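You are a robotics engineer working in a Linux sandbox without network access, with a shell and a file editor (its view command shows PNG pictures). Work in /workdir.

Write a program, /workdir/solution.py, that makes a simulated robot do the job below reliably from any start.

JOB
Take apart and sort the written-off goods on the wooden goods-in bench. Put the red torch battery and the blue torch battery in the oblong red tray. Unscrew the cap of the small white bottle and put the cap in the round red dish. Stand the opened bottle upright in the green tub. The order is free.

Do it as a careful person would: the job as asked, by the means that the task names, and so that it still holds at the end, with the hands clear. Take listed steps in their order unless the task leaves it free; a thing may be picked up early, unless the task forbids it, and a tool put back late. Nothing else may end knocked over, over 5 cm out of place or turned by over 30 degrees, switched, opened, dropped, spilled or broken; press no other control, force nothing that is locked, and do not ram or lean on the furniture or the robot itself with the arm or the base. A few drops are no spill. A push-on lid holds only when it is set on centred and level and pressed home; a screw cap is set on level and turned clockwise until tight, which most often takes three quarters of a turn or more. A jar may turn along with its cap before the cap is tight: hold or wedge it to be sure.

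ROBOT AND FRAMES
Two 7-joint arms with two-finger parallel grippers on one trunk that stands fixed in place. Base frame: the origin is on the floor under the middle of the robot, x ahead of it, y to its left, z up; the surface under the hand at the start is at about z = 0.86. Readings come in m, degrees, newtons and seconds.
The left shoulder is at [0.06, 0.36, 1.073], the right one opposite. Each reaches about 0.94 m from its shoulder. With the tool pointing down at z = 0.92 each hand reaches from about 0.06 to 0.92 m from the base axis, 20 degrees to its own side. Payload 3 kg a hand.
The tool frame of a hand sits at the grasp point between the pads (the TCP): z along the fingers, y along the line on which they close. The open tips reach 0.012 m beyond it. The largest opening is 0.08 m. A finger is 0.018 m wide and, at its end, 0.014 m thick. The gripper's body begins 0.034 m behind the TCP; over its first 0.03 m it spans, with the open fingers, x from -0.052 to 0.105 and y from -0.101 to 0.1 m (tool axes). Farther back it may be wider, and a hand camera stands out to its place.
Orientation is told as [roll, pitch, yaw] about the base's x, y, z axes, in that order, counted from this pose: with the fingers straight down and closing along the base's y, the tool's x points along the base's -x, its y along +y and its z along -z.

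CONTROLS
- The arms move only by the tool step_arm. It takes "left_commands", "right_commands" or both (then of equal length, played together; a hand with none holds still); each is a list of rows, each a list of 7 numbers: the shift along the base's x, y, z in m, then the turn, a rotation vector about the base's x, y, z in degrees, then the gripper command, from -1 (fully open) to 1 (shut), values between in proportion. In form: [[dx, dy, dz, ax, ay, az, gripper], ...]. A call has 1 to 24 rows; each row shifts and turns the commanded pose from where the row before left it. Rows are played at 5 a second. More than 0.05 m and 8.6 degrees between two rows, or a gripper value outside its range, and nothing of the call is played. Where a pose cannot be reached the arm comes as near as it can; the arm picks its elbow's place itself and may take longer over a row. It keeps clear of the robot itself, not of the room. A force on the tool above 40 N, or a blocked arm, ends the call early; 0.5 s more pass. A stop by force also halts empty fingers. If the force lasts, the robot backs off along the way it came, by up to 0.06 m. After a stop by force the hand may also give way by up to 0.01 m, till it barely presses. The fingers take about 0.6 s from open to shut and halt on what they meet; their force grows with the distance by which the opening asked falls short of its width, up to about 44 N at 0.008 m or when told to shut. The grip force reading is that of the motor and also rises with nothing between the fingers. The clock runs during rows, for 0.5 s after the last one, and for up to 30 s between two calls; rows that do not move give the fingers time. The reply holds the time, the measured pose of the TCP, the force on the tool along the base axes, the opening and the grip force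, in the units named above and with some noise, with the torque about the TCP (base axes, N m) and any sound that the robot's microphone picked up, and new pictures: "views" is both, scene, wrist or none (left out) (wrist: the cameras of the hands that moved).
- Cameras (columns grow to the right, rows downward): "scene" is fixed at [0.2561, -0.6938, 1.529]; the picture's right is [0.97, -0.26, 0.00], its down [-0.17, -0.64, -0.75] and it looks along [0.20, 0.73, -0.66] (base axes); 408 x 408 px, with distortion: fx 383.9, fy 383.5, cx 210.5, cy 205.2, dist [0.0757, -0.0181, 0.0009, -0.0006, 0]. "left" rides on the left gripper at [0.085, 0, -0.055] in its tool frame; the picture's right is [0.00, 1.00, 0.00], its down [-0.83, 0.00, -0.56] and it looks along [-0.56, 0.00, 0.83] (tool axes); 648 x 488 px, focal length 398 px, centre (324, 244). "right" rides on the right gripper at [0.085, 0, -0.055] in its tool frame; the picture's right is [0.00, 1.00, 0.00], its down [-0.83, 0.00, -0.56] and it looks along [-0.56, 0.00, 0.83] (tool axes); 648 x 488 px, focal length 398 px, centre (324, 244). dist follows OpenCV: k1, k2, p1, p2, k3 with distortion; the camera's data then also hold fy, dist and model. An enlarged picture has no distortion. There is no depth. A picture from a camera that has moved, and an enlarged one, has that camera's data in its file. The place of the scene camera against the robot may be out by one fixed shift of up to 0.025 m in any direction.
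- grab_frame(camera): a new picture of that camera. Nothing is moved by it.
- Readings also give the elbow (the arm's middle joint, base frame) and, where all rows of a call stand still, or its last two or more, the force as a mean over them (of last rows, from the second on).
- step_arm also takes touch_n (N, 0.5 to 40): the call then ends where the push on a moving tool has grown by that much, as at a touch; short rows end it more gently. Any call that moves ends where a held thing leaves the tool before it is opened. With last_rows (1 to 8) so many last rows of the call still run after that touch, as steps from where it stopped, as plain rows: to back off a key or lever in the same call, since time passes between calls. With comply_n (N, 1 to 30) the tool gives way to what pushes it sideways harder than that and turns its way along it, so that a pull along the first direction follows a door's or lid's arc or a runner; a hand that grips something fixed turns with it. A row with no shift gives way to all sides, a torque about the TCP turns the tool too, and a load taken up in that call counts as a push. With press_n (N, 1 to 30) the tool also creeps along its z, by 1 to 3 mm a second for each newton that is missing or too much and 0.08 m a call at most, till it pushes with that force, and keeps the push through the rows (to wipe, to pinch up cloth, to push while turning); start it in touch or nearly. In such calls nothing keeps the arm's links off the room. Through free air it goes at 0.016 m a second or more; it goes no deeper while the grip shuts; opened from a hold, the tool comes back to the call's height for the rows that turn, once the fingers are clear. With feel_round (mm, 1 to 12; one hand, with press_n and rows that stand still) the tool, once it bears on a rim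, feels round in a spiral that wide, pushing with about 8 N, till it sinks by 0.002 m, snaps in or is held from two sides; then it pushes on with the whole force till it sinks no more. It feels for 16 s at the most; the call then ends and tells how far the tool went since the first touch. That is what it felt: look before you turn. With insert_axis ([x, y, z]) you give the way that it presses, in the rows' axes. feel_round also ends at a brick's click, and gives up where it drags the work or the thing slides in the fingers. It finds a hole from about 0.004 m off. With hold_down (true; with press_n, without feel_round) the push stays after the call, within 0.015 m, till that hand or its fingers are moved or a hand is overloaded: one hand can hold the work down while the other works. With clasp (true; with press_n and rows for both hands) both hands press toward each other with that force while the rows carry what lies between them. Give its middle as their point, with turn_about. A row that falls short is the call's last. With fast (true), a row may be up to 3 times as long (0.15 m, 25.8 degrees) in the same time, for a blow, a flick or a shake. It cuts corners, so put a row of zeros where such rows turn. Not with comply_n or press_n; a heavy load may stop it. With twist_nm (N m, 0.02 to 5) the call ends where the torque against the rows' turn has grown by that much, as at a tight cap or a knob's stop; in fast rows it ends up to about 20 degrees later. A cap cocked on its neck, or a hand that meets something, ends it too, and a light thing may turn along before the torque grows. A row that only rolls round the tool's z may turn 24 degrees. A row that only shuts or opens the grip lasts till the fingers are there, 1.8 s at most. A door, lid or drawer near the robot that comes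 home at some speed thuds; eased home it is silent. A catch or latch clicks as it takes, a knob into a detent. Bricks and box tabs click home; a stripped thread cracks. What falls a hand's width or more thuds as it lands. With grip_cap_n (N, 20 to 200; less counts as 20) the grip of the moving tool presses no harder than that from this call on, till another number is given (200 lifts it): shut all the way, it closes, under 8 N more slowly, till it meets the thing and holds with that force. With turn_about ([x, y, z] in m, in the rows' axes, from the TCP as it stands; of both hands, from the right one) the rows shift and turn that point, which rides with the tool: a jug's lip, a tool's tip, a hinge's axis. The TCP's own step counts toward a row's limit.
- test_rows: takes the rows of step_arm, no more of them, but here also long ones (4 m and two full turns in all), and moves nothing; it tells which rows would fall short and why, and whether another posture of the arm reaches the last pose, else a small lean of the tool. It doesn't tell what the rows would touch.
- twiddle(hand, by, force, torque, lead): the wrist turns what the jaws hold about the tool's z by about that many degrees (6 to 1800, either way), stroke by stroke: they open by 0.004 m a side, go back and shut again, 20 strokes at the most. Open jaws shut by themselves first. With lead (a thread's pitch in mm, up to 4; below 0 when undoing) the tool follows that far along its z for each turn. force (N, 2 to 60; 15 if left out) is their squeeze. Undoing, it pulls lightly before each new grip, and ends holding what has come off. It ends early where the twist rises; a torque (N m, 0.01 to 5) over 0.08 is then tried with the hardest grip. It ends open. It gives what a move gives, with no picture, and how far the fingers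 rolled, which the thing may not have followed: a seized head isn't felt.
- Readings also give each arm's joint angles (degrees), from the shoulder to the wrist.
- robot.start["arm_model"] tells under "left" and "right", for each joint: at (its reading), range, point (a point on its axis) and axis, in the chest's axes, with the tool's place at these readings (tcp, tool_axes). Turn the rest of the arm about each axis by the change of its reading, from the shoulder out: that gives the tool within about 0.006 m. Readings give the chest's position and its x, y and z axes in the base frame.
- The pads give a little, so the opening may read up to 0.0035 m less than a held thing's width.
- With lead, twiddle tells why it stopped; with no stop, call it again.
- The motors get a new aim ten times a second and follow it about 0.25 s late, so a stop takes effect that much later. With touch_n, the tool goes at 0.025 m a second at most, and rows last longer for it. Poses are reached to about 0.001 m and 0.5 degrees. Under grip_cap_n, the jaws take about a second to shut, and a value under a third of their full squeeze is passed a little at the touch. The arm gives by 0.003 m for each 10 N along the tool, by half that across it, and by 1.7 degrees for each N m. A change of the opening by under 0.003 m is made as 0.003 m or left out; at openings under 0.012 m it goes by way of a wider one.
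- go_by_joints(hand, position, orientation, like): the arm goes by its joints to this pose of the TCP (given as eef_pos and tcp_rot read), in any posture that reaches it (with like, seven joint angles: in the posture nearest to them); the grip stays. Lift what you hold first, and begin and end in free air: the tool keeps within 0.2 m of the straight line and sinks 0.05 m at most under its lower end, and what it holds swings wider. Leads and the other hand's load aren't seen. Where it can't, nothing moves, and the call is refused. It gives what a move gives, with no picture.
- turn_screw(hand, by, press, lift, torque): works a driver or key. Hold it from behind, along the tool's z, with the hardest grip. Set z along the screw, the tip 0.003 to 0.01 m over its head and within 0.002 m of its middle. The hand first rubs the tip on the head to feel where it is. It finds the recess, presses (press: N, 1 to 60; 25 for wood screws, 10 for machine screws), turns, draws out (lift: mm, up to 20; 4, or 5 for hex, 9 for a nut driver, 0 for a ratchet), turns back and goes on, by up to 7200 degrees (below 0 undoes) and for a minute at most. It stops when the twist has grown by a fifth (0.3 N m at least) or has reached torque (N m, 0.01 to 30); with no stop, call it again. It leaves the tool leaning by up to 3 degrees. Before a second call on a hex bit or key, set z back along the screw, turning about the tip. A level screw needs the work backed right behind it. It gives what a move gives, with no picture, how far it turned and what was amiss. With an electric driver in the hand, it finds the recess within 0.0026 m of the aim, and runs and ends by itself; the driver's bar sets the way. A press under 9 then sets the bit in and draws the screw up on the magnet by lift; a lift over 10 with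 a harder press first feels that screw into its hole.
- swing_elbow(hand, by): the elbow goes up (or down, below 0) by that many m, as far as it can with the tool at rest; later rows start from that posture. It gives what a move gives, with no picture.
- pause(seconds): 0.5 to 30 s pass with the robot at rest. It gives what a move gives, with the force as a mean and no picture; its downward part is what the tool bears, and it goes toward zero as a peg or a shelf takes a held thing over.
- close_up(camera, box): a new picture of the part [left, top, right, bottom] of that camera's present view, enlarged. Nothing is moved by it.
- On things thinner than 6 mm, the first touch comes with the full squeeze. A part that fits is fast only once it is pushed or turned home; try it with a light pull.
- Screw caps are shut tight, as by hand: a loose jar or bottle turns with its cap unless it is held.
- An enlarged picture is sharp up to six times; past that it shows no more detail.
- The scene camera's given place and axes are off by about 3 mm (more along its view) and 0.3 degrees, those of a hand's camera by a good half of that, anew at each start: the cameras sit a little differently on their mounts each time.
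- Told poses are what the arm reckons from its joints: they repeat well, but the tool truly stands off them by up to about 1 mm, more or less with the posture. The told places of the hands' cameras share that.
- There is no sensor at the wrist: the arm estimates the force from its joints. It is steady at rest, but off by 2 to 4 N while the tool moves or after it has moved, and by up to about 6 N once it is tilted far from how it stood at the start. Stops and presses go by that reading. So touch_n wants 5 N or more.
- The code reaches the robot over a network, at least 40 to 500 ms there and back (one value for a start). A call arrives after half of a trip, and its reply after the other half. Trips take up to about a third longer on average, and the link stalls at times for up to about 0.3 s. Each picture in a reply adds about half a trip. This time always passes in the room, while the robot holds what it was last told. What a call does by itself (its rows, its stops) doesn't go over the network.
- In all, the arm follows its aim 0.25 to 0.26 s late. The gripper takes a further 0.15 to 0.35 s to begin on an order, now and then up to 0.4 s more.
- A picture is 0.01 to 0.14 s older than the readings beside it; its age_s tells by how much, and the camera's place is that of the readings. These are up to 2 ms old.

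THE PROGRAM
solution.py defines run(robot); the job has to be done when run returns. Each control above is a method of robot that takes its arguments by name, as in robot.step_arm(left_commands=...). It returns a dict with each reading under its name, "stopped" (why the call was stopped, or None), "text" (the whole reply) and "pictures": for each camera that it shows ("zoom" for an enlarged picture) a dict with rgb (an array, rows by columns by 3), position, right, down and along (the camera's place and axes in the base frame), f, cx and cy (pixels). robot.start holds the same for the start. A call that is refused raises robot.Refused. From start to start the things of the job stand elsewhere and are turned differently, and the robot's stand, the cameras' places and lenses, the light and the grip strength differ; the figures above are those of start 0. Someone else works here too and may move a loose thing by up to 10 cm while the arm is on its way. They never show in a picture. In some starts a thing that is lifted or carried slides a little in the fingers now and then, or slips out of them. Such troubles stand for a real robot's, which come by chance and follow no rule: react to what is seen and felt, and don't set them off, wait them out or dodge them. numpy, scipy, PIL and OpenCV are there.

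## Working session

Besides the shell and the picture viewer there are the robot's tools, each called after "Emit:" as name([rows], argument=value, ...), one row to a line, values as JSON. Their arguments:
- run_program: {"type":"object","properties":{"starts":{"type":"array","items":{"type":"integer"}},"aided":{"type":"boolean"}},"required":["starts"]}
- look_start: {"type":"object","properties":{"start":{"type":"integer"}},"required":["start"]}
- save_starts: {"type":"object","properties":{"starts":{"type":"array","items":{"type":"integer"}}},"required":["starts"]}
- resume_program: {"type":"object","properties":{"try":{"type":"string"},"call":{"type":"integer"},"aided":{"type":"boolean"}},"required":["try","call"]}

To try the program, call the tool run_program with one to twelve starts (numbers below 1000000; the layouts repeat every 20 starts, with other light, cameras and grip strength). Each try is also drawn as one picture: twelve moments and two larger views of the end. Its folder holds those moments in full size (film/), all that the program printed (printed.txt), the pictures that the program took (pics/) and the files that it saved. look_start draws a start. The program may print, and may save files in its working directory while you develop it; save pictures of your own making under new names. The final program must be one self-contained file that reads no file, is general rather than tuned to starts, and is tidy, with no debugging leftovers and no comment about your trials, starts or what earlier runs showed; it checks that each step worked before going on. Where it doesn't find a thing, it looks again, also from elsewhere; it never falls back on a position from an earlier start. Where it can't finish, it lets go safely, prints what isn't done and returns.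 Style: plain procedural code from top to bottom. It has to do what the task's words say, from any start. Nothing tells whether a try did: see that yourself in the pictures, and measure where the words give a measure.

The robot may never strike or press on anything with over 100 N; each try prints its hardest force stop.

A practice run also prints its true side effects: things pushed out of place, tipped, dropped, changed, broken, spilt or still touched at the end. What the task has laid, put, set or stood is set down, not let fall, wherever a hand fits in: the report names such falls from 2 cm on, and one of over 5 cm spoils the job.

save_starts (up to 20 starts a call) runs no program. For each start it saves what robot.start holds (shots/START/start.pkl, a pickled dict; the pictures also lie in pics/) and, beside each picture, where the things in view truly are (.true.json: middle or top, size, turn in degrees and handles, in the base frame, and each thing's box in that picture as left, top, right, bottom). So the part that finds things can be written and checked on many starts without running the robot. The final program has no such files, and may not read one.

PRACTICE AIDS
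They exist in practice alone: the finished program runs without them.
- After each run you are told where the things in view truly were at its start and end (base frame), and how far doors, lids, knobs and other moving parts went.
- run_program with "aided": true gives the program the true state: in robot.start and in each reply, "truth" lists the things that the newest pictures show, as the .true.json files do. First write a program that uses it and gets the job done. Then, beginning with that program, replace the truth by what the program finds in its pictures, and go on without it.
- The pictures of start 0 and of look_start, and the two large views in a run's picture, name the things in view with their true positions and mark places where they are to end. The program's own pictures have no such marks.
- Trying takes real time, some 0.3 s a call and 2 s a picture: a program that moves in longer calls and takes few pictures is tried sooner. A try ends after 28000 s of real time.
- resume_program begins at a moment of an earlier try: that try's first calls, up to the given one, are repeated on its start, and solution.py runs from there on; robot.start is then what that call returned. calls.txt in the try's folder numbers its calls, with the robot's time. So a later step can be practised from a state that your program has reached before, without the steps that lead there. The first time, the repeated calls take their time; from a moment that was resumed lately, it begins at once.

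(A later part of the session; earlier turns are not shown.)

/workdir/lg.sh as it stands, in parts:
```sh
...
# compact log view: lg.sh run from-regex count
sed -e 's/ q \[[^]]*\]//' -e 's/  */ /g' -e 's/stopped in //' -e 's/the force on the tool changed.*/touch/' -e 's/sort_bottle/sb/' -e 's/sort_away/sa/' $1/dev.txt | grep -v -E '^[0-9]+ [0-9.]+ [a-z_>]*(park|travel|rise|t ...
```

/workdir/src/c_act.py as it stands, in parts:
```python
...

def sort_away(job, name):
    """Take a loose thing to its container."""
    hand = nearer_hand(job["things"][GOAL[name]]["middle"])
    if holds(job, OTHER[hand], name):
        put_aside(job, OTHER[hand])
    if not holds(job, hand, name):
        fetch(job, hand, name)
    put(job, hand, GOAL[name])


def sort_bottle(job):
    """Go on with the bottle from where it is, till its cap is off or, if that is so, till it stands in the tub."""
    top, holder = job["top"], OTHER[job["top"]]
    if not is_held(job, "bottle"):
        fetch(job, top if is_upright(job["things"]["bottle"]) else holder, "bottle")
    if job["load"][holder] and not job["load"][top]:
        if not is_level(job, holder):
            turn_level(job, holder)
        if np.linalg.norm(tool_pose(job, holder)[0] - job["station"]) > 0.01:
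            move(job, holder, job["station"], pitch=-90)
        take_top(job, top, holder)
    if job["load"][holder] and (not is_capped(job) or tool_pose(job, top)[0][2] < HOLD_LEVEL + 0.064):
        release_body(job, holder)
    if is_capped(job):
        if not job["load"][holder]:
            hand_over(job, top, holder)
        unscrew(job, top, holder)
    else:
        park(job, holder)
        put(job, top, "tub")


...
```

```bash
cd /workdir && cat runs/012_start9/printed.txt | head -5; sed -n '/INJECT/,$p' runs/012_start9/dev.txt | grep -v "note .* -$" | sed -e 's/ F \[[^]]*\]//' -e 's/sort_bottle/sb/' | cut -c1-190 | head -34
```

```text
0 scenario ('capped', 0.06, -0.08, 0.08, -60, -25)
48 Mishap: the bottle slipped out of the right hand.
60 Mishap: the right hand did not get to [ 0.519 -0.401  1.175].
61 Mishap: the right hand did not get to [ 0.519 -0.401  1.175].
62 Mishap: the right hand did not get to [ 0.519 -0.401  1.175].
INJECT ('capped', 0.06, -0.08, 0.08, -60, -25) right
25 42.3 sb>hand_over R [0.579, -0.1835, 1.0328] yaw -60 w 0.0796 g 0.1 q [-3, 2, 28, 123, -31, 57, 103]  ## heard: thud
26 47.7 sb>hand_over R [0.579, -0.1835, 1.0328] yaw -60 w 0.0 g 0.0 q [-3, 2, 28, 123, -31, 57, 103] 
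PRINT Mishap: the bottle slipped out of the right hand.
27 53.1 find>turn_down R [0.5793, -0.2437, 1.0336] yaw -164 w 0.0 g 0.0 q [112, 83, -86, 135, -13, 39, 104] 
28 54.7 find>turn_down R [0.5189, -0.3205, 1.1344] yaw -22 w 0.0 g 0.0 q [121, 81, -102, 152, -18, 29, 94] 
29 59.4 find>turn_down R [0.5207, -0.3578, 1.1525] yaw 11 w 0.0 g 0.1 q [145, 19, -164, 132, -127, -32, 114] 
30 60.4 find>turn_down R [0.5214, -0.3567, 1.1519] yaw 12 w 0.0 g 0.2 q [144, 19, -163, 132, -128, -33, 115] 
PRINT Mishap: the right hand did not get to [ 0.519 -0.401  1.175].
31 61.2 find>turn_down R [0.5214, -0.3569, 1.1509] yaw 13 w 0.0 g 0.0 q [145, 19, -163, 132, -128, -33, 114] 
PRINT Mishap: the right hand did not get to [ 0.519 -0.401  1.175].
32 62.0 find>turn_down R [0.5224, -0.3567, 1.1507] yaw 13 w 0.0 g 0.0 q [144, 19, -163, 132, -128, -33, 114] 
PRINT Mishap: the right hand did not get to [ 0.519 -0.401  1.175].
33 62.8 find>turn_down R [0.5221, -0.3559, 1.1511] yaw 13 w 0.0 g 0.1 q [144, 19, -162, 131, -129, -33, 116] 
PRINT Mishap: the right hand did not get to [ 0.519 -0.401  1.175].
34 63.6 find>turn_down R [0.5233, -0.3554, 1.1499] yaw 13 w 0.0 g 0.0 q [144, 18, -162, 131, -128, -33, 115] 
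PRINT Mishap: the right hand did not get to [ 0.519 -0.401  1.175].
35 64.4 fetch>park>turn_down R [0.5233, -0.3556, 1.1498] yaw 13 w 0.0 g 0.1 q [144, 18, -162, 131, -128, -33, 115] 
PRINT Mishap: the right hand did not get to [ 0.519 -0.401  1.175].
36 65.2 find>turn_down R [0.5233, -0.3558, 1.1489] yaw 13 w 0.0 g 0.1 q [144, 18, -162, 131, -128, -33, 114] 
PRINT Mishap: the right hand did not get to [ 0.519 -0.401  1.175].
37 66.0 fetch>park>turn_down R [0.5239, -0.3544, 1.1487] yaw 14 w 0.0 g 0.0 q [147, 18, -164, 131, -130, -32, 115] 
PRINT Mishap: the right hand did not get to [ 0.519 -0.401  1.175].
38 66.8 find>turn_down R [0.524, -0.3547, 1.1479] yaw 14 w 0.0 g 0.0 q [146, 18, -163, 130, -131, -33, 116] 
PRINT Mishap: the right hand did not get to [ 0.519 -0.401  1.175].
39 67.7 fetch>park>turn_down R [0.5241, -0.3547, 1.1478] yaw 14 w 0.0 g 0.0 q [146, 18, -163, 130, -131, -33, 116] 
PRINT Mishap: the right hand did not get to [ 0.519 -0.401  1.175].
40 68.5 find>turn_down R [0.5251, -0.3543, 1.148] yaw 14 w 0.0 g 0.1 q [146, 17, -163, 130, -131, -33, 116] 
PRINT Mishap: the right hand did not get to [ 0.519 -0.401  1.175].
41 69.3 fetch>park>turn_down R [0.5249, -0.3532, 1.1469] yaw 15 w 0.0 g 0.0 q [146, 17, -163, 130, -130, -33, 116] 
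PRINT Mishap: the right hand did not get to [ 0.519 -0.401  1.175].
42 70.1 find>turn_down R [0.5262, -0.3531, 1.1471] yaw 15 w 0.0 g 0.0 q [146, 17, -163, 130, -130, -33, 116] 
PRINT Mishap: the right hand did not get to [ 0.519 -0.401  1.175].
43 70.9 fetch>park>turn_down R [0.526, -0.3535, 1.1456] yaw 15 w 0.0 g 0.1 q [146, 17, -163, 130, -130, -33, 115] 
```

```bash
cd /workdir && sed -n '/slipped/,$p' runs/012_start12/dev.txt | grep -v "note .* -$" | sed -e 's/sort_bottle/sb/' -e 's/sort_away/sa/' -e 's/stopped in //' | grep -E "^[0-9]+ .*(turn_level|turn_down|park|take_top|release| sb )|PRINT|holder|STOP.*limit" | cut -c1-215 | head -40
```

```text
PRINT Mishap: the bottle slipped out of the right hand.
24 41.8 find>park>travel R [0.3309, -0.4205, 1.2499] yaw 0 F [1.0, 3.0, -0.7] w 0.08 g 0.1 q [3, -50, -9, 134, -7, 96, -3] 
28 49.1 fetch>park>travel L [0.3302, 0.42, 1.2502] yaw 0 F [-0.8, -3.4, 0.9] w 0.08 g 0.1 q [2, -50, -9, 134, -6, 96, -4] 
44 77.0 hand_over>turn_level>travel L [0.5642, 0.3515, 1.1747] yaw -90 F [-1.1, -1.0, -1.1] w 0.08 g 0.0 q [28, -12, -25, 115, -5, 76, -85] 
45 80.4 hand_over>hand_over>turn_level L [0.5645, 0.2703, 1.1344] yaw -7 F [-0.5, -0.8, -0.1] w 0.08 g 0.1 q [26, 6, -42, 126, 83, 105, -132] 
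72 149.1 sb>take_top>travel R [0.5644, 0.0502, 1.1942] yaw 0 F [0.4, 3.4, 0.3] w 0.08 g 0.0 q [8, 22, 40, 77, -14, 87, 47] 
     in holder bottle [0.5632 0.0535 1.0774] U 0.77 err [-1  0  1] tilt 0 axis [-0. -0.  1.]
75 151.3 sb>take_top R [0.5632, 0.053, 1.1556] yaw 0 F [-0.6, 3.3, -0.4] w 0.0679 g 0.0 q [7, 21, 40, 83, -14, 81, 47] 
76 153.3 sb>take_top R [0.5632, 0.0535, 1.1258] yaw 0 F [0.4, 3.2, 1.3] w 0.0679 g 0.0 q [6, 21, 40, 88, -13, 76, 47] 
77 156.1 sb>take_top>close_on R [0.5633, 0.0532, 1.1253] yaw 0 F [0.0, 3.4, 1.7] w 0.0371 g 21.2 q [6, 21, 40, 88, -13, 76, 47] 
79 159.0 sb>release_body L [0.5672, 0.055, 1.055] yaw -1 F [12.8, 3.2, -1.0] w 0.0786 g 0.0 q [42, 15, -31, 127, 104, 88, -138] 
80 160.3 sb>park>turn_down L [0.5603, 0.0786, 1.0554] yaw -92 F [-0.5, -3.7, -2.2] w 0.0798 g 0.9 q [40, 12, -32, 129, 99, 86, -139]  STOP row 3 (right hand): the force on the tool passed its limit at 53
PRINT Mishap: the left hand did not get to [0.567 0.115 1.055].
82 163.0 sb>park>turn_down L [0.5551, 0.0935, 1.0552] yaw -97 F [-3.2, -2.9, -2.4] w 0.08 g 1.9 q [39, 10, -32, 131, 96, 86, -139]  STOP row 3 (left hand): the force on the tool passed its limit at 57 
PRINT Mishap: the left hand did not get to [0.561 0.137 1.055].
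84 165.9 sb>park>turn_down L [0.5493, 0.1075, 1.0557] yaw -99 F [-2.9, -3.5, -3.1] w 0.0798 g 1.5 q [37, 9, -32, 132, 94, 86, -140]  STOP row 4 (left hand): the force on the tool passed its limit at 48 
PRINT Mishap: the left hand did not get to [0.555 0.152 1.056].
86 168.7 sb>park>turn_down L [0.5445, 0.1236, 1.056] yaw -97 F [-2.0, -2.1, 0.0] w 0.0798 g 0.6 q [36, 7, -32, 133, 92, 86, -139]  STOP row 4 (left hand): the force on the tool passed its limit at 55 
PRINT Mishap: the left hand did not get to [0.549 0.167 1.056].
88 171.7 sb>park>turn_down L [0.5431, 0.1822, 1.057] yaw 30 F [1.2, -2.2, 1.2] w 0.0795 g 0.1 q [30, 10, -35, 133, 89, 98, -142] 
89 173.2 sb>park>turn_down L [0.565, 0.2711, 1.1346] yaw -55 F [1.0, -3.3, -0.5] w 0.0795 g 0.0 q [23, 7, -39, 125, 82, 106, -132] 
90 176.4 sb>park>turn_down L [0.5637, 0.3506, 1.1749] yaw -90 F [-1.2, -1.8, -1.6] w 0.0795 g 0.0 q [23, -11, -20, 115, -4, 76, -86] 
91 179.6 sb>park>travel L [0.3288, 0.4193, 1.2494] yaw 0 F [1.6, 0.1, -0.2] w 0.0795 g 0.0 q [0, -50, -8, 134, -6, 96, -5] 
PRINT Mishap: the right hand did not get to [ 0.713 -0.15   1.071].
PRINT Mishap: the right hand did not get to [ 0.713 -0.15   1.071].
PRINT Mishap: the right hand did not get to [ 0.713 -0.15   1.071].
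102 202.3 fetch>park>travel R [0.3302, -0.4209, 1.2494] yaw 0 F [2.1, 2.7, 0.6] w 0.08 g 0.1 q [0, -50, -7, 134, -5, 95, -5] 
PRINT Mishap: the red battery slipped out of the left hand.
189 327.5 check_container>park>travel L [0.3295, 0.4197, 1.2498] yaw 0 F [1.0, 1.2, -1.8] w 0.08 g 0.0 q [-5, -50, -4, 135, -3, 95, -8] 
193 335.1 park>travel R [0.3293, -0.4206, 1.2507] yaw 0 F [0.2, 3.8, 0.3] w 0.08 g 0.0 q [-1, -50, -7, 134, -5, 96, -6] 
PRINT Not done: the bottle into the tub.
PRINT Done: the cap into the dish.
PRINT Done: the blue battery into the tray.
PRINT Done: the red battery into the tray.
```

```bash
cd /workdir && ls && cat build.sh && wc -l src/*.py && cat src/a_head.py
```

```text
bm.pkl
bm.py
build.sh
bv.py
col.py
crop.py
ed.py
ev.py
kin.py
lg.sh
mkset.py
mont.py
ov.py
pics
runs
setA.pkl
shots
showf.py
solution.py
src
src_v1
src_v2
start0
summ.py
t_base.py
t_reach.py
t_s.py
tr.py
tr2.py
trk.py
tune.py
v
#!/bin/bash
cd /workdir; cat src/a_head.py src/b_see.py src/c_act.py > solution.py
if [ "$1" = dev ]; then cat src/z_dev.py $2 >> solution.py; fi
python3 -c "import ast;ast.parse(open('/workdir/solution.py').read())"; wc -l solution.py
   55 src/a_head.py
  319 src/b_see.py
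  670 src/c_act.py
   69 src/z_dev.py
 1113 total
"""Sort the written-off goods: open bottle into the tub, its cap into the dish, batteries into the tray.

Things are found by fitting simple shapes to the pictures of the hand cameras. The bottle is opened
in the air: one hand, the holder, grips its body from the side while the other, the top hand,
unscrews the cap from above. Lengths are in metres, angles in degrees, places in the base frame.
"""
import cv2
import numpy as np
from scipy.spatial.transform import Rotation

X, Y, Z = np.eye(3)
SIDE = {"left": 1, "right": -1}
OTHER = {"left": "right", "right": "left"}
GOAL = {"bottle": "tub", "cap": "dish", "blue battery": "tray", "red battery": "tray"}
CONTAINERS = ("tray", "dish", "tub")
TRIES = 8                     # mishaps with one thing before it is given up

BENCH = 0.86
FLOOR = 0.004                 # thickness of a container's floor
CLEAR = BENCH + 0.12          # what travels above this height passes over the things of the job
HOVER = BENCH + 0.21          # height from which a hand comes down on a thing
HOLD_LEVEL = BENCH + 0.195    # height of the holder, at which its camera passes over a battery
WIDE = 0.08                   # largest opening of the fingers
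TIPS = 0.012                  # how far the fingertips reach beyond the grasp point
REACH = 0.74                  # from a shoulder, seen from above, with the fingers down
ACROSS = 0.17                 # how far a hand reaches beyond the robot's middle
TOUCH = 7                     # force in newtons that counts as a touch
SQUEEZE = 25                  # grip force in newtons

# Heights over a standing thing's foot at which it is gripped from above, and its width there.
GRIP = {"red battery": (0.04, 0.033), "blue battery": (0.04, 0.033), "cap": (0.012, 0.0435),
        "capped bottle": (0.093, 0.0435), "open bottle": (0.091, 0.0365)}
GRIP_ACROSS = {"red battery": 0.033, "blue battery": 0.033, "cap": 0.044, "bottle": 0.05}    # widths of lying things
GRIP_ALONG = {"red battery": 0.06, "blue battery": 0.06, "cap": 0.017}                      # and their lengths
BODY_GRIP = 0.024             # height over the bottle's foot at which the holder grips it

# Places from which the hands look over the bench: x, y toward the hand's own side, z and pitch.
LOOKOUTS = ((0.33, 0.22, 1.27, 8), (0.33, 0.05, 1.22, 8), (0.33, 0.45, 1.25, 8), (0.52, 0.2, 1.22, 0))

UNSEEN = 0.4                  # match of what a picture does not show
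GLIMPSED = 0.3                # least match for a thing on which a hand is coming down
STILL_THERE = 0.5             # least match for a thing at the place where it is expected
FOUND = 0.58                  # least match for a thing anywhere else
SURE = 0.7                    # match at which the search for a thing ends
STICK = 3.0                   # gain in match for each metre that it takes to shift a fitted shape
STEPS = (0.008, 0.004, 0.002, 0.001, 0.0005)
WOOD = np.array([0.21, -0.32])    # rough colour of wood: log of red and of blue over green
AROUND = np.arange(0, 360, 5)     # directions in which an outline is tested
RAYS = np.stack([np.cos(np.radians(AROUND)), np.sin(np.radians(AROUND))], axis=1)
THIRDS = (AROUND - AROUND[::6, None]) % 360 < 120


class Mishap(Exception):
    """A step did not work."""
```

```bash
cd /workdir && sed -n 1,420p src/c_act.py
```

```text
# ---------------------------------------------------------------- moving the hands

def tool_axes(yaw, pitch):
    return turn(Z, yaw) @ turn(Y, pitch) @ np.diag([-1.0, 1.0, -1.0])


def tool_pose(job, hand):
    turned = Rotation.from_euler("xyz", job["now"][hand + "_tcp_rot"], degrees=True).as_matrix()
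    return np.array(job["now"][hand + "_eef_pos"]), turned @ tool_axes(0, 0)


def tool_angles(job, hand):
    """Yaw and pitch of a hand. The yaw counts the wrist's winding, so it may pass half a turn."""
    axes = tool_pose(job, hand)[1]
    yaw = heading(axes[:, 1]) - 90
    wound = SIDE[hand] * (job["now"][hand + "_joint angles"][6] - 20)
    yaw += 360 * round((wound - yaw) / 360)
    return yaw, np.degrees(np.arctan2(-axes[:, 2] @ turn(Z, yaw)[:, 0], -axes[2, 2]))


def is_level(job, hand):
    return tool_angles(job, hand)[1] < -20


def from_shoulder(hand, place):
    return np.asarray(place)[:2] - [0.06, 0.36 * SIDE[hand]]


def reaches(hand, place):
    return np.linalg.norm(from_shoulder(hand, place)) < REACH and SIDE[hand] * place[1] > -ACROSS


def yaw_range(hand, place):
    """The yaws that the wrist's last joint allows at a place, with the fingers down."""
    return np.sort(heading(from_shoulder(hand, place)) + SIDE[hand] * np.array([-200, 110]))


def width(job, hand):
    return job["now"][hand + "_gripper_width"]


def at_height(place, height):
    return np.array([place[0], place[1], height])


def play(job, hand, rows, **options):
    """Play rows of shifts and turns with the hand's present opening. Tells whether they ran to their end."""
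    grip = 1 - 2 * job["opening"][hand] / WIDE
    rows = [[float(value) for value in (*row, grip)] for row in rows]
    for first in range(0, len(rows), 24):
        job["now"].update(job["robot"].step_arm(**{hand + "_commands": rows[first:first + 24]}, **options))
        if job["now"]["stopped"]:
            return False
    return True


def set_opening(job, hand, opening, force=SQUEEZE):
    job["opening"][hand] = min(opening, WIDE)
    play(job, hand, [np.zeros(6)] * 2, grip_cap_n=force)


def wait(job, seconds=0.5):
    job["now"].update(job["robot"].pause(seconds=seconds))


def check_holds(job):
    """Make sure that the hands still hold what they gripped."""
    for hand, load in job["load"].items():
        if load and width(job, hand) < 0.6 * load["width"]:
            job["things"][load["name"]] = dict(carried(job, hand), lost=True)
            job["load"][hand] = None
            raise Mishap(f"the {load['name']} slipped out of the {hand} hand")


def move(job, hand, place, yaw=None, pitch=0, pace=0.03, feel=False):
    """Move a hand in a straight line. With feel it stops at a touch, and tells whether it arrived."""
    start, axes = tool_pose(job, hand)
    angles = np.array(tool_angles(job, hand))
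    change = np.array([angles[0] if yaw is None else yaw, pitch]) - angles
    count = int(max(np.linalg.norm(place - start) / pace, np.abs(change).sum() / 7)) + 1
    rows = []
    for row in range(1, count + 1):
        before, axes = axes, tool_axes(*(angles + change * row / count))
        rows.append([*(place - start) / count, *Rotation.from_matrix(axes @ before.T).as_rotvec(degrees=True)])
    ended = play(job, hand, rows, **({"touch_n": TOUCH} if feel else {}))
    if not ended:
        wait(job, 1)
    check_holds(job)
    reached, reached_axes = tool_pose(job, hand)
    off = np.degrees(Rotation.from_matrix(reached_axes @ axes.T).magnitude())
    if (ended or not feel) and (np.linalg.norm(reached - place) > 0.008 or off > 5):
        raise Mishap(f"the {hand} hand did not get to {np.round(place, 3)}")
    return ended


def hang(job, hand):
    """How far the lowest point of a hand, or of its load, lies under the grasp point."""
    load = job["load"][hand]
    return max(TIPS, solid(load)[:, 2].max()) if load else TIPS


def rise(job, hand, height):
    here = tool_pose(job, hand)[0]
    if here[2] < height - 0.005:
        move(job, hand, at_height(here, height), pace=0.02)


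def travel(job, hand, place, yaw, pitch=0):
    """Go to a place with the fingers down: up, over what is in the way, and down."""
    level = CLEAR + hang(job, hand)
    if job["load"][OTHER[hand]] and np.linalg.norm((place - tool_pose(job, hand)[0])[:2]) > 0.05:
        level = max(level, HOLD_LEVEL + 0.08 + hang(job, hand))
    rise(job, hand, level)
    if not job["load"][hand]:
        job["opening"][hand] = WIDE
    if place[2] < level - 0.005:
        move(job, hand, at_height(place, level), yaw, pitch)
    move(job, hand, place, yaw, pitch)


def beside(job, hand, back, up=0.0):
    """A place on the way along which a hand comes from its own side to where the bottle is opened."""
    return job["station"] + SIDE[hand] * back * Y + up * Z


def turn_level(job, hand):
    """Bring a hand level, camera below, pointing at the place where the bottle is opened."""
    travel(job, hand, beside(job, hand, 0.3, 0.12), -90 * SIDE[hand])
    move(job, hand, beside(job, hand, 0.22, 0.08), -90 * SIDE[hand], -90)


def turn_down(job, hand):
    """Draw a level hand back and point its fingers down again."""
    if not is_level(job, hand):
        return
    here = tool_pose(job, hand)[0]
    if here[2] < HOLD_LEVEL + 0.05:
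        move(job, hand, here + 0.06 * SIDE[hand] * Y, pitch=-90, pace=0.02)
        move(job, hand, beside(job, hand, 0.22, 0.08), pitch=-90)
    move(job, hand, beside(job, hand, 0.3, 0.12), -90 * SIDE[hand])


def park(job, hand):
    """Take a hand out of the way, unless it holds something."""
    place = np.array([0.33, 0.42 * SIDE[hand], 1.25])
    if not job["load"][hand] and np.linalg.norm(tool_pose(job, hand)[0] - place) > 0.01:
        turn_down(job, hand)
        travel(job, hand, place, 0)


# ---------------------------------------------------------------- looking

def kinds_of(job, name):
    return job["bottle kinds"] if name == "bottle" else [name]


def holds(job, hand, name):
    return bool(job["load"][hand]) and job["load"][hand]["name"] == name


def is_held(job, name):
    return any(holds(job, hand, name) for hand in SIDE)


def is_capped(job):
    """Whether the cap was on the bottle when that was last seen or felt."""
    bottles = [job["load"][hand] for hand in SIDE if holds(job, hand, "bottle")] + [job["things"].get("bottle")]
    return not bottles[0] or bottles[0]["kind"] == "capped bottle"


def known(job):
    """The things that rest at a known place, by name."""
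    return {name: thing for name, thing in job["things"].items() if not thing.get("lost") and not is_held(job, name)}


def containers(job):
    return [thing for name, thing in known(job).items() if name in CONTAINERS]


def carried(job, hand):
    """A hand's load in the base frame."""
    position, axes = tool_pose(job, hand)
    load = job["load"][hand]
    return {"kind": load["kind"], "middle": position + axes @ load["middle"], "axes": axes @ load["axes"]}


def take_view(job, hand):
    """A view from a hand's camera, less its fingers and its load."""
    wait(job)
    check_holds(job)
    view = make_view(job["robot"].grab_frame(camera=hand)["pictures"][hand], job["wood"][hand])
    job["wood"][hand] = view["wood"]
    load = [solid(carried(job, hand), 1.2)] if job["load"][hand] else []
    return without(view, finger_solids(*tool_pose(job, hand), width(job, hand)) + load)


def lose(job, name, why):
    job["things"][name]["lost"] = True
    raise Mishap(f"the {name} {why}")


def track(job, view, name, least=STILL_THERE):
    """See that a thing is still about where it was, and note its exact pose. Gives how far off it was."""
    before = job["things"][name]
    thing = follow(view, before, containers(job))
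    off = np.linalg.norm(thing["middle"] - before["middle"])
    if thing["score"] < least or off > 0.03:
        lose(job, name, "is not where it was expected")
    job["things"][name] = thing
    return off


def note(job, view, name, last):
    """Search a view for a thing, and note it if it shows better than so far. Far from its last place it counts less."""
    others = [solid(thing, 1.1) for other, thing in known(job).items()
              if name in GOAL and other in GOAL and other != name and match(view, thing) > 0.25]
    others += [solid(carried(job, hand), 1.3) for hand in SIDE if job["load"][hand]]
    view = without(view, others)
    for thing in (thing for kind in kinds_of(job, name) for thing in search(view, kind, containers(job))):
        if last:
            thing["score"] -= 0.1 * ramp(np.linalg.norm((thing["middle"] - last["middle"])[:2]), 0.15, 0.3)
        if thing["score"] > known(job).get(name, {"score": FOUND})["score"]:
            job["things"][name] = thing


def find(job, names):
    """Look from high up for those of these things whose place is not known, from more places if need be."""
    sought = {name: job["things"].get(name) for name in names if name not in known(job) and not is_held(job, name)}
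    hands = [hand for hand in SIDE if not (job["load"][hand] and is_level(job, hand))]
    rounds = [[(hand, [x, y * SIDE[hand], z], pitch) for hand in hands] for x, y, z, pitch in LOOKOUTS]
    for x, y, _ in (last["middle"] for last in sought.values() if last):
        hand = max(hands, key=lambda hand: (bool(job["load"][hand]), SIDE[hand] * y))
        rounds.insert(0, [(hand, [np.clip(x - 0.1, 0.3, 0.55), SIDE[hand] * np.clip(SIDE[hand] * y + 0.12, 0, 0.45), 1.21], 5)])
    for lookouts in rounds:
        if all(known(job).get(name, {"score": 0})["score"] > SURE for name in sought):
            break
        views = []
        for hand, place, pitch in lookouts:
            park(job, OTHER[hand])
            turn_down(job, hand)
            travel(job, hand, np.array(place), 0, pitch)
            views.append(take_view(job, hand))
        for name, last in sought.items():
            for view in views:
                note(job, view, name, last)
    for name in sought:
        if name not in known(job):
            raise Mishap(f"the {name} is not to be seen")


def look_into(job, hand, target, height, yaw=0):
    """Take a view of a whole container from this height, and note where it is."""
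    box = job["things"][target]
    back = (0.055 if target == "tray" else 0.0) * turn(Z, yaw)[:, 0]
    travel(job, hand, at_height(box["middle"] - back, height), yaw)
    view = take_view(job, hand)
    track(job, view, target)
    return view


def is_inside(job, name, target):
    things = known(job)
    return name in things and target in things and depth_inside(things[target], things[name]["middle"]) > 0.012


def is_done(job, name):
    """Whether a thing has been set down, not let fall, and is in its container as it should be."""
    if name not in job["set down"] or not is_inside(job, name, GOAL[name]):
        return False
    return name != "bottle" or (is_upright(job["things"][name]) and not is_capped(job))


# ---------------------------------------------------------------- picking up and setting down

def obstacles(job, name):
    """Points on the known things other than this one; of a container, on its wall."""
    things = [thing for other, thing in known(job).items() if other != name]
    things += [carried(job, hand) for hand in SIDE if job["load"][hand] and not holds(job, hand, name)]
    points = [np.zeros((1, 3))]
    for thing in things:
        shape = SHAPES[thing["kind"]]
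        if thing["kind"] in CONTAINERS:
            points += [placed(thing, ring) for ring in np.linspace(*shape["rings"][1:3], 5)]
        else:
            points += [solid(thing), placed(thing, shape["spots"])]
    return np.vstack(points)


def room(points, place, yaw, opening, load_radius=0.0):
    """The gap that a hand, come down from above to this place, keeps from the points."""
    local = (points - place) @ tool_axes(yaw, 0)
    gaps = []
    for back, front, across, lowest in ((-0.01, 0.01, opening / 2 + 0.02, TIPS), (-0.052, 0.04, 0.102, -0.034),
                                        (0.0, 0.105, 0.025, -0.034)):
        gaps.append(np.max([back - local[:, 0], local[:, 0] - front, np.abs(local[:, 1]) - across,
                            local[:, 2] - lowest], axis=0).min())
    if load_radius:
        gaps.append(np.hypot(local[:, 0], local[:, 1]).min() - load_radius)
    return min(gaps)


def grips_on(name, thing):
    """The ways to grip a thing from above, each as place, yaw, width and a drawback in metres of room."""
    height, axis = SHAPES[thing["kind"]]["height"], thing["axes"][:, 2]
    if is_upright(thing):
        level, size = GRIP[thing["kind"]]
        return [(thing["middle"] + (level - height / 2) * Z, yaw, size, 0) for yaw in range(-180, 181, 15)]
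    middle, yaws = thing["middle"] + 0.002 * Z, np.arange(-360, 361, 90)
    if name == "bottle":
        return [(middle + (BODY_GRIP + shift - height / 2) * axis, heading(axis) + yaw, GRIP_ACROSS[name], abs(shift) / 3)
                for shift in (0, -0.01, 0.012, 0.024) for yaw in yaws[::4]]
    return ([(middle, heading(axis) + yaw, GRIP_ACROSS[name], 0) for yaw in yaws[::2]]
            + [(middle, heading(axis) + yaw, GRIP_ALONG[name], 0.012) for yaw in yaws[1::2]])


def plan_grip(job, hand, name, liked_yaw):
    """The grip on a thing that leaves most room and that the wrist allows: place, yaw, size, opening and gap."""
    thing, points = job["things"][name], obstacles(job, name)
    plans = []
    for place, wish, size, drawback in grips_on(name, thing):
        place = at_height(place, max(place[2], BENCH + FLOOR + TIPS + 0.001))
        yaw = np.clip(wish, *yaw_range(hand, place))
        gap = room(points, place, yaw, min(size + 0.026, WIDE))
        plans.append({"place": place, "yaw": yaw, "size": size, "gap": gap,
                      "opening": min(size + np.clip(0.018 + 2 * gap, 0.01, 0.026), WIDE),
                      "merit": min(gap, 0.015) - drawback - 0.002 * abs(yaw - wish) - 3e-5 * abs(yaw - liked_yaw)})
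    return max(plans, key=lambda plan: plan["merit"])


def close_on(job, hand, name, thing, size):
    """Shut the fingers on a thing, which they centre and square. If it is not of this width, open them again."""
    opening = job["opening"][hand]
    set_opening(job, hand, 0)
    wait(job)
    if abs(width(job, hand) - size) > 0.0035:
        set_opening(job, hand, opening)
        raise Mishap(f"the {hand} hand got no grip on the {name}")
    position, axes = tool_pose(job, hand)
    axis = thing["axes"][:, 2] @ axes
    squared = axis * ([0, 1, 0] if abs(axis[1]) > 0.7 else [1, 0, 1])
    squaring = Rotation.align_vectors([squared], [axis])[0].as_matrix()
    job["load"][hand] = {"name": name, "kind": thing["kind"], "width": width(job, hand),
                         "middle": (thing["middle"] - position) @ axes * [1, 0, 1], "axes": squaring @ axes.T @ thing["axes"]}
    job["set down"].discard(name)


def roll_free(job, hand, bottle):
    """Roll the lying bottle a little way out of a tight place, under the tips of the shut fingers."""
    shape = SHAPES[bottle["kind"]]
    belly = placed(bottle, (0.033 - shape["height"] / 2) * Z)
    across, points = np.cross(bottle["axes"][:, 2], Z), obstacles(job, "bottle")
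    way = max((across, -across), key=lambda way: np.linalg.norm(points - belly - 0.02 * way, axis=1).min())
    start = belly - 0.008 * way + (shape["radius"] + TIPS) * Z
    set_opening(job, hand, 0)
    move(job, hand, start + 0.01 * Z)
    move(job, hand, start - 0.006 * Z, pace=0.002, feel=True)
    play(job, hand, [np.zeros(6)] * 3 + [[*0.003 * way, 0, 0, 0]] * 12 + [np.zeros(6)] * 2, press_n=TOUCH)


def aim(job, hand, name, liked_yaw):
    """Look at a thing, and bring the hand right over it with the fingers set for the grip. Gives that grip."""
    track(job, take_view(job, hand), name, GLIMPSED)
    grip = plan_grip(job, hand, name, liked_yaw)
    job["opening"][hand] = grip["opening"]
    move(job, hand, at_height(grip["place"], tool_pose(job, hand)[0][2]), grip["yaw"])
    return grip


def come_down(job, hand, name, place):
    if not move(job, hand, place, pace=0.005, feel=True):
        lose(job, name, "could not be reached without touching something")


def pick(job, hand, name):
    """Grip a thing from above, looking at it again and again on the way down, and lift it."""
    grip = plan_grip(job, hand, name, -90 * SIDE[hand] * (job["mishaps"][name] // 2 % 2))
    travel(job, hand, at_height(grip["place"], HOVER), grip["yaw"])
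    grip = aim(job, hand, name, grip["yaw"])
    come_down(job, hand, name, at_height(grip["place"], max(solid(job["things"][name])[:, 2].max() + 0.03, BENCH + 0.08)))
    grip = aim(job, hand, name, grip["yaw"])
    thing = job["things"][name]
    if name == "bottle" and not is_upright(thing) and grip["gap"] < -0.002:
        roll_free(job, hand, thing)
        lose(job, name, "had to be rolled out of a tight place")
    come_down(job, hand, name, grip["place"])
    if colour_match(past_walls(take_view(job, hand), thing, containers(job)), thing) < 0.6:
        lose(job, name, "is no longer between the fingers")
    job["things"][name] = dict(thing, lost=True)
    close_on(job, hand, name, thing, grip["size"])
    rise(job, hand, CLEAR + hang(job, hand))


def plan_spot(job, hand, target):
    """Place and yaw of a hand at which its load rests in a container, or on the bench if there is none."""
    load = job["load"][hand]
    shape = SHAPES[load["kind"]]
    if target:
        box = job["things"][target]
        shifts = (0.015, -0.045, 0.045, -0.015) if target == "tray" else (0,)
        spots = [box["middle"] + shift * box["axes"][:, 0] * np.sign(box["axes"][0, 0] + 1e-6) for shift in shifts]
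    else:
        spots = [job["station"] + [x, y, 0] for x in (0, -0.04, -0.08) for y in (0, 0.04, -0.04, 0.08, -0.08)]
        spots = [spot for spot in spots if reaches("left", spot) and reaches("right", spot)]
    height = BENCH + (FLOOR if target else 0) + hang(job, hand)
    radius = np.hypot(*solid(load)[:, :2].T).max()
    points = obstacles(job, load["name"])
    options = [(at_height(spot, height), yaw) for spot in spots for yaw in sorted(range(-90, 91, 15), key=abs)
               if yaw_range(hand, spot)[0] <= yaw <= yaw_range(hand, spot)[1]]
    enough = 0.01 if target else 0.03
    gaps = [min(room(points, *option, load["width"] + 0.01, radius), enough) - 3e-5 * abs(option[1]) for option in options]
    return options[np.argmax(gaps)]


def lower(job, hand, place):
    """Lower a load till it rests."""
    lowest = max(place[2] - 0.004, place[2] - hang(job, hand) + TIPS + 0.002)
    if move(job, hand, place + 0.008 * Z, pace=0.004, feel=True):
        move(job, hand, at_height(place, lowest), pace=0.0015, feel=True)
```

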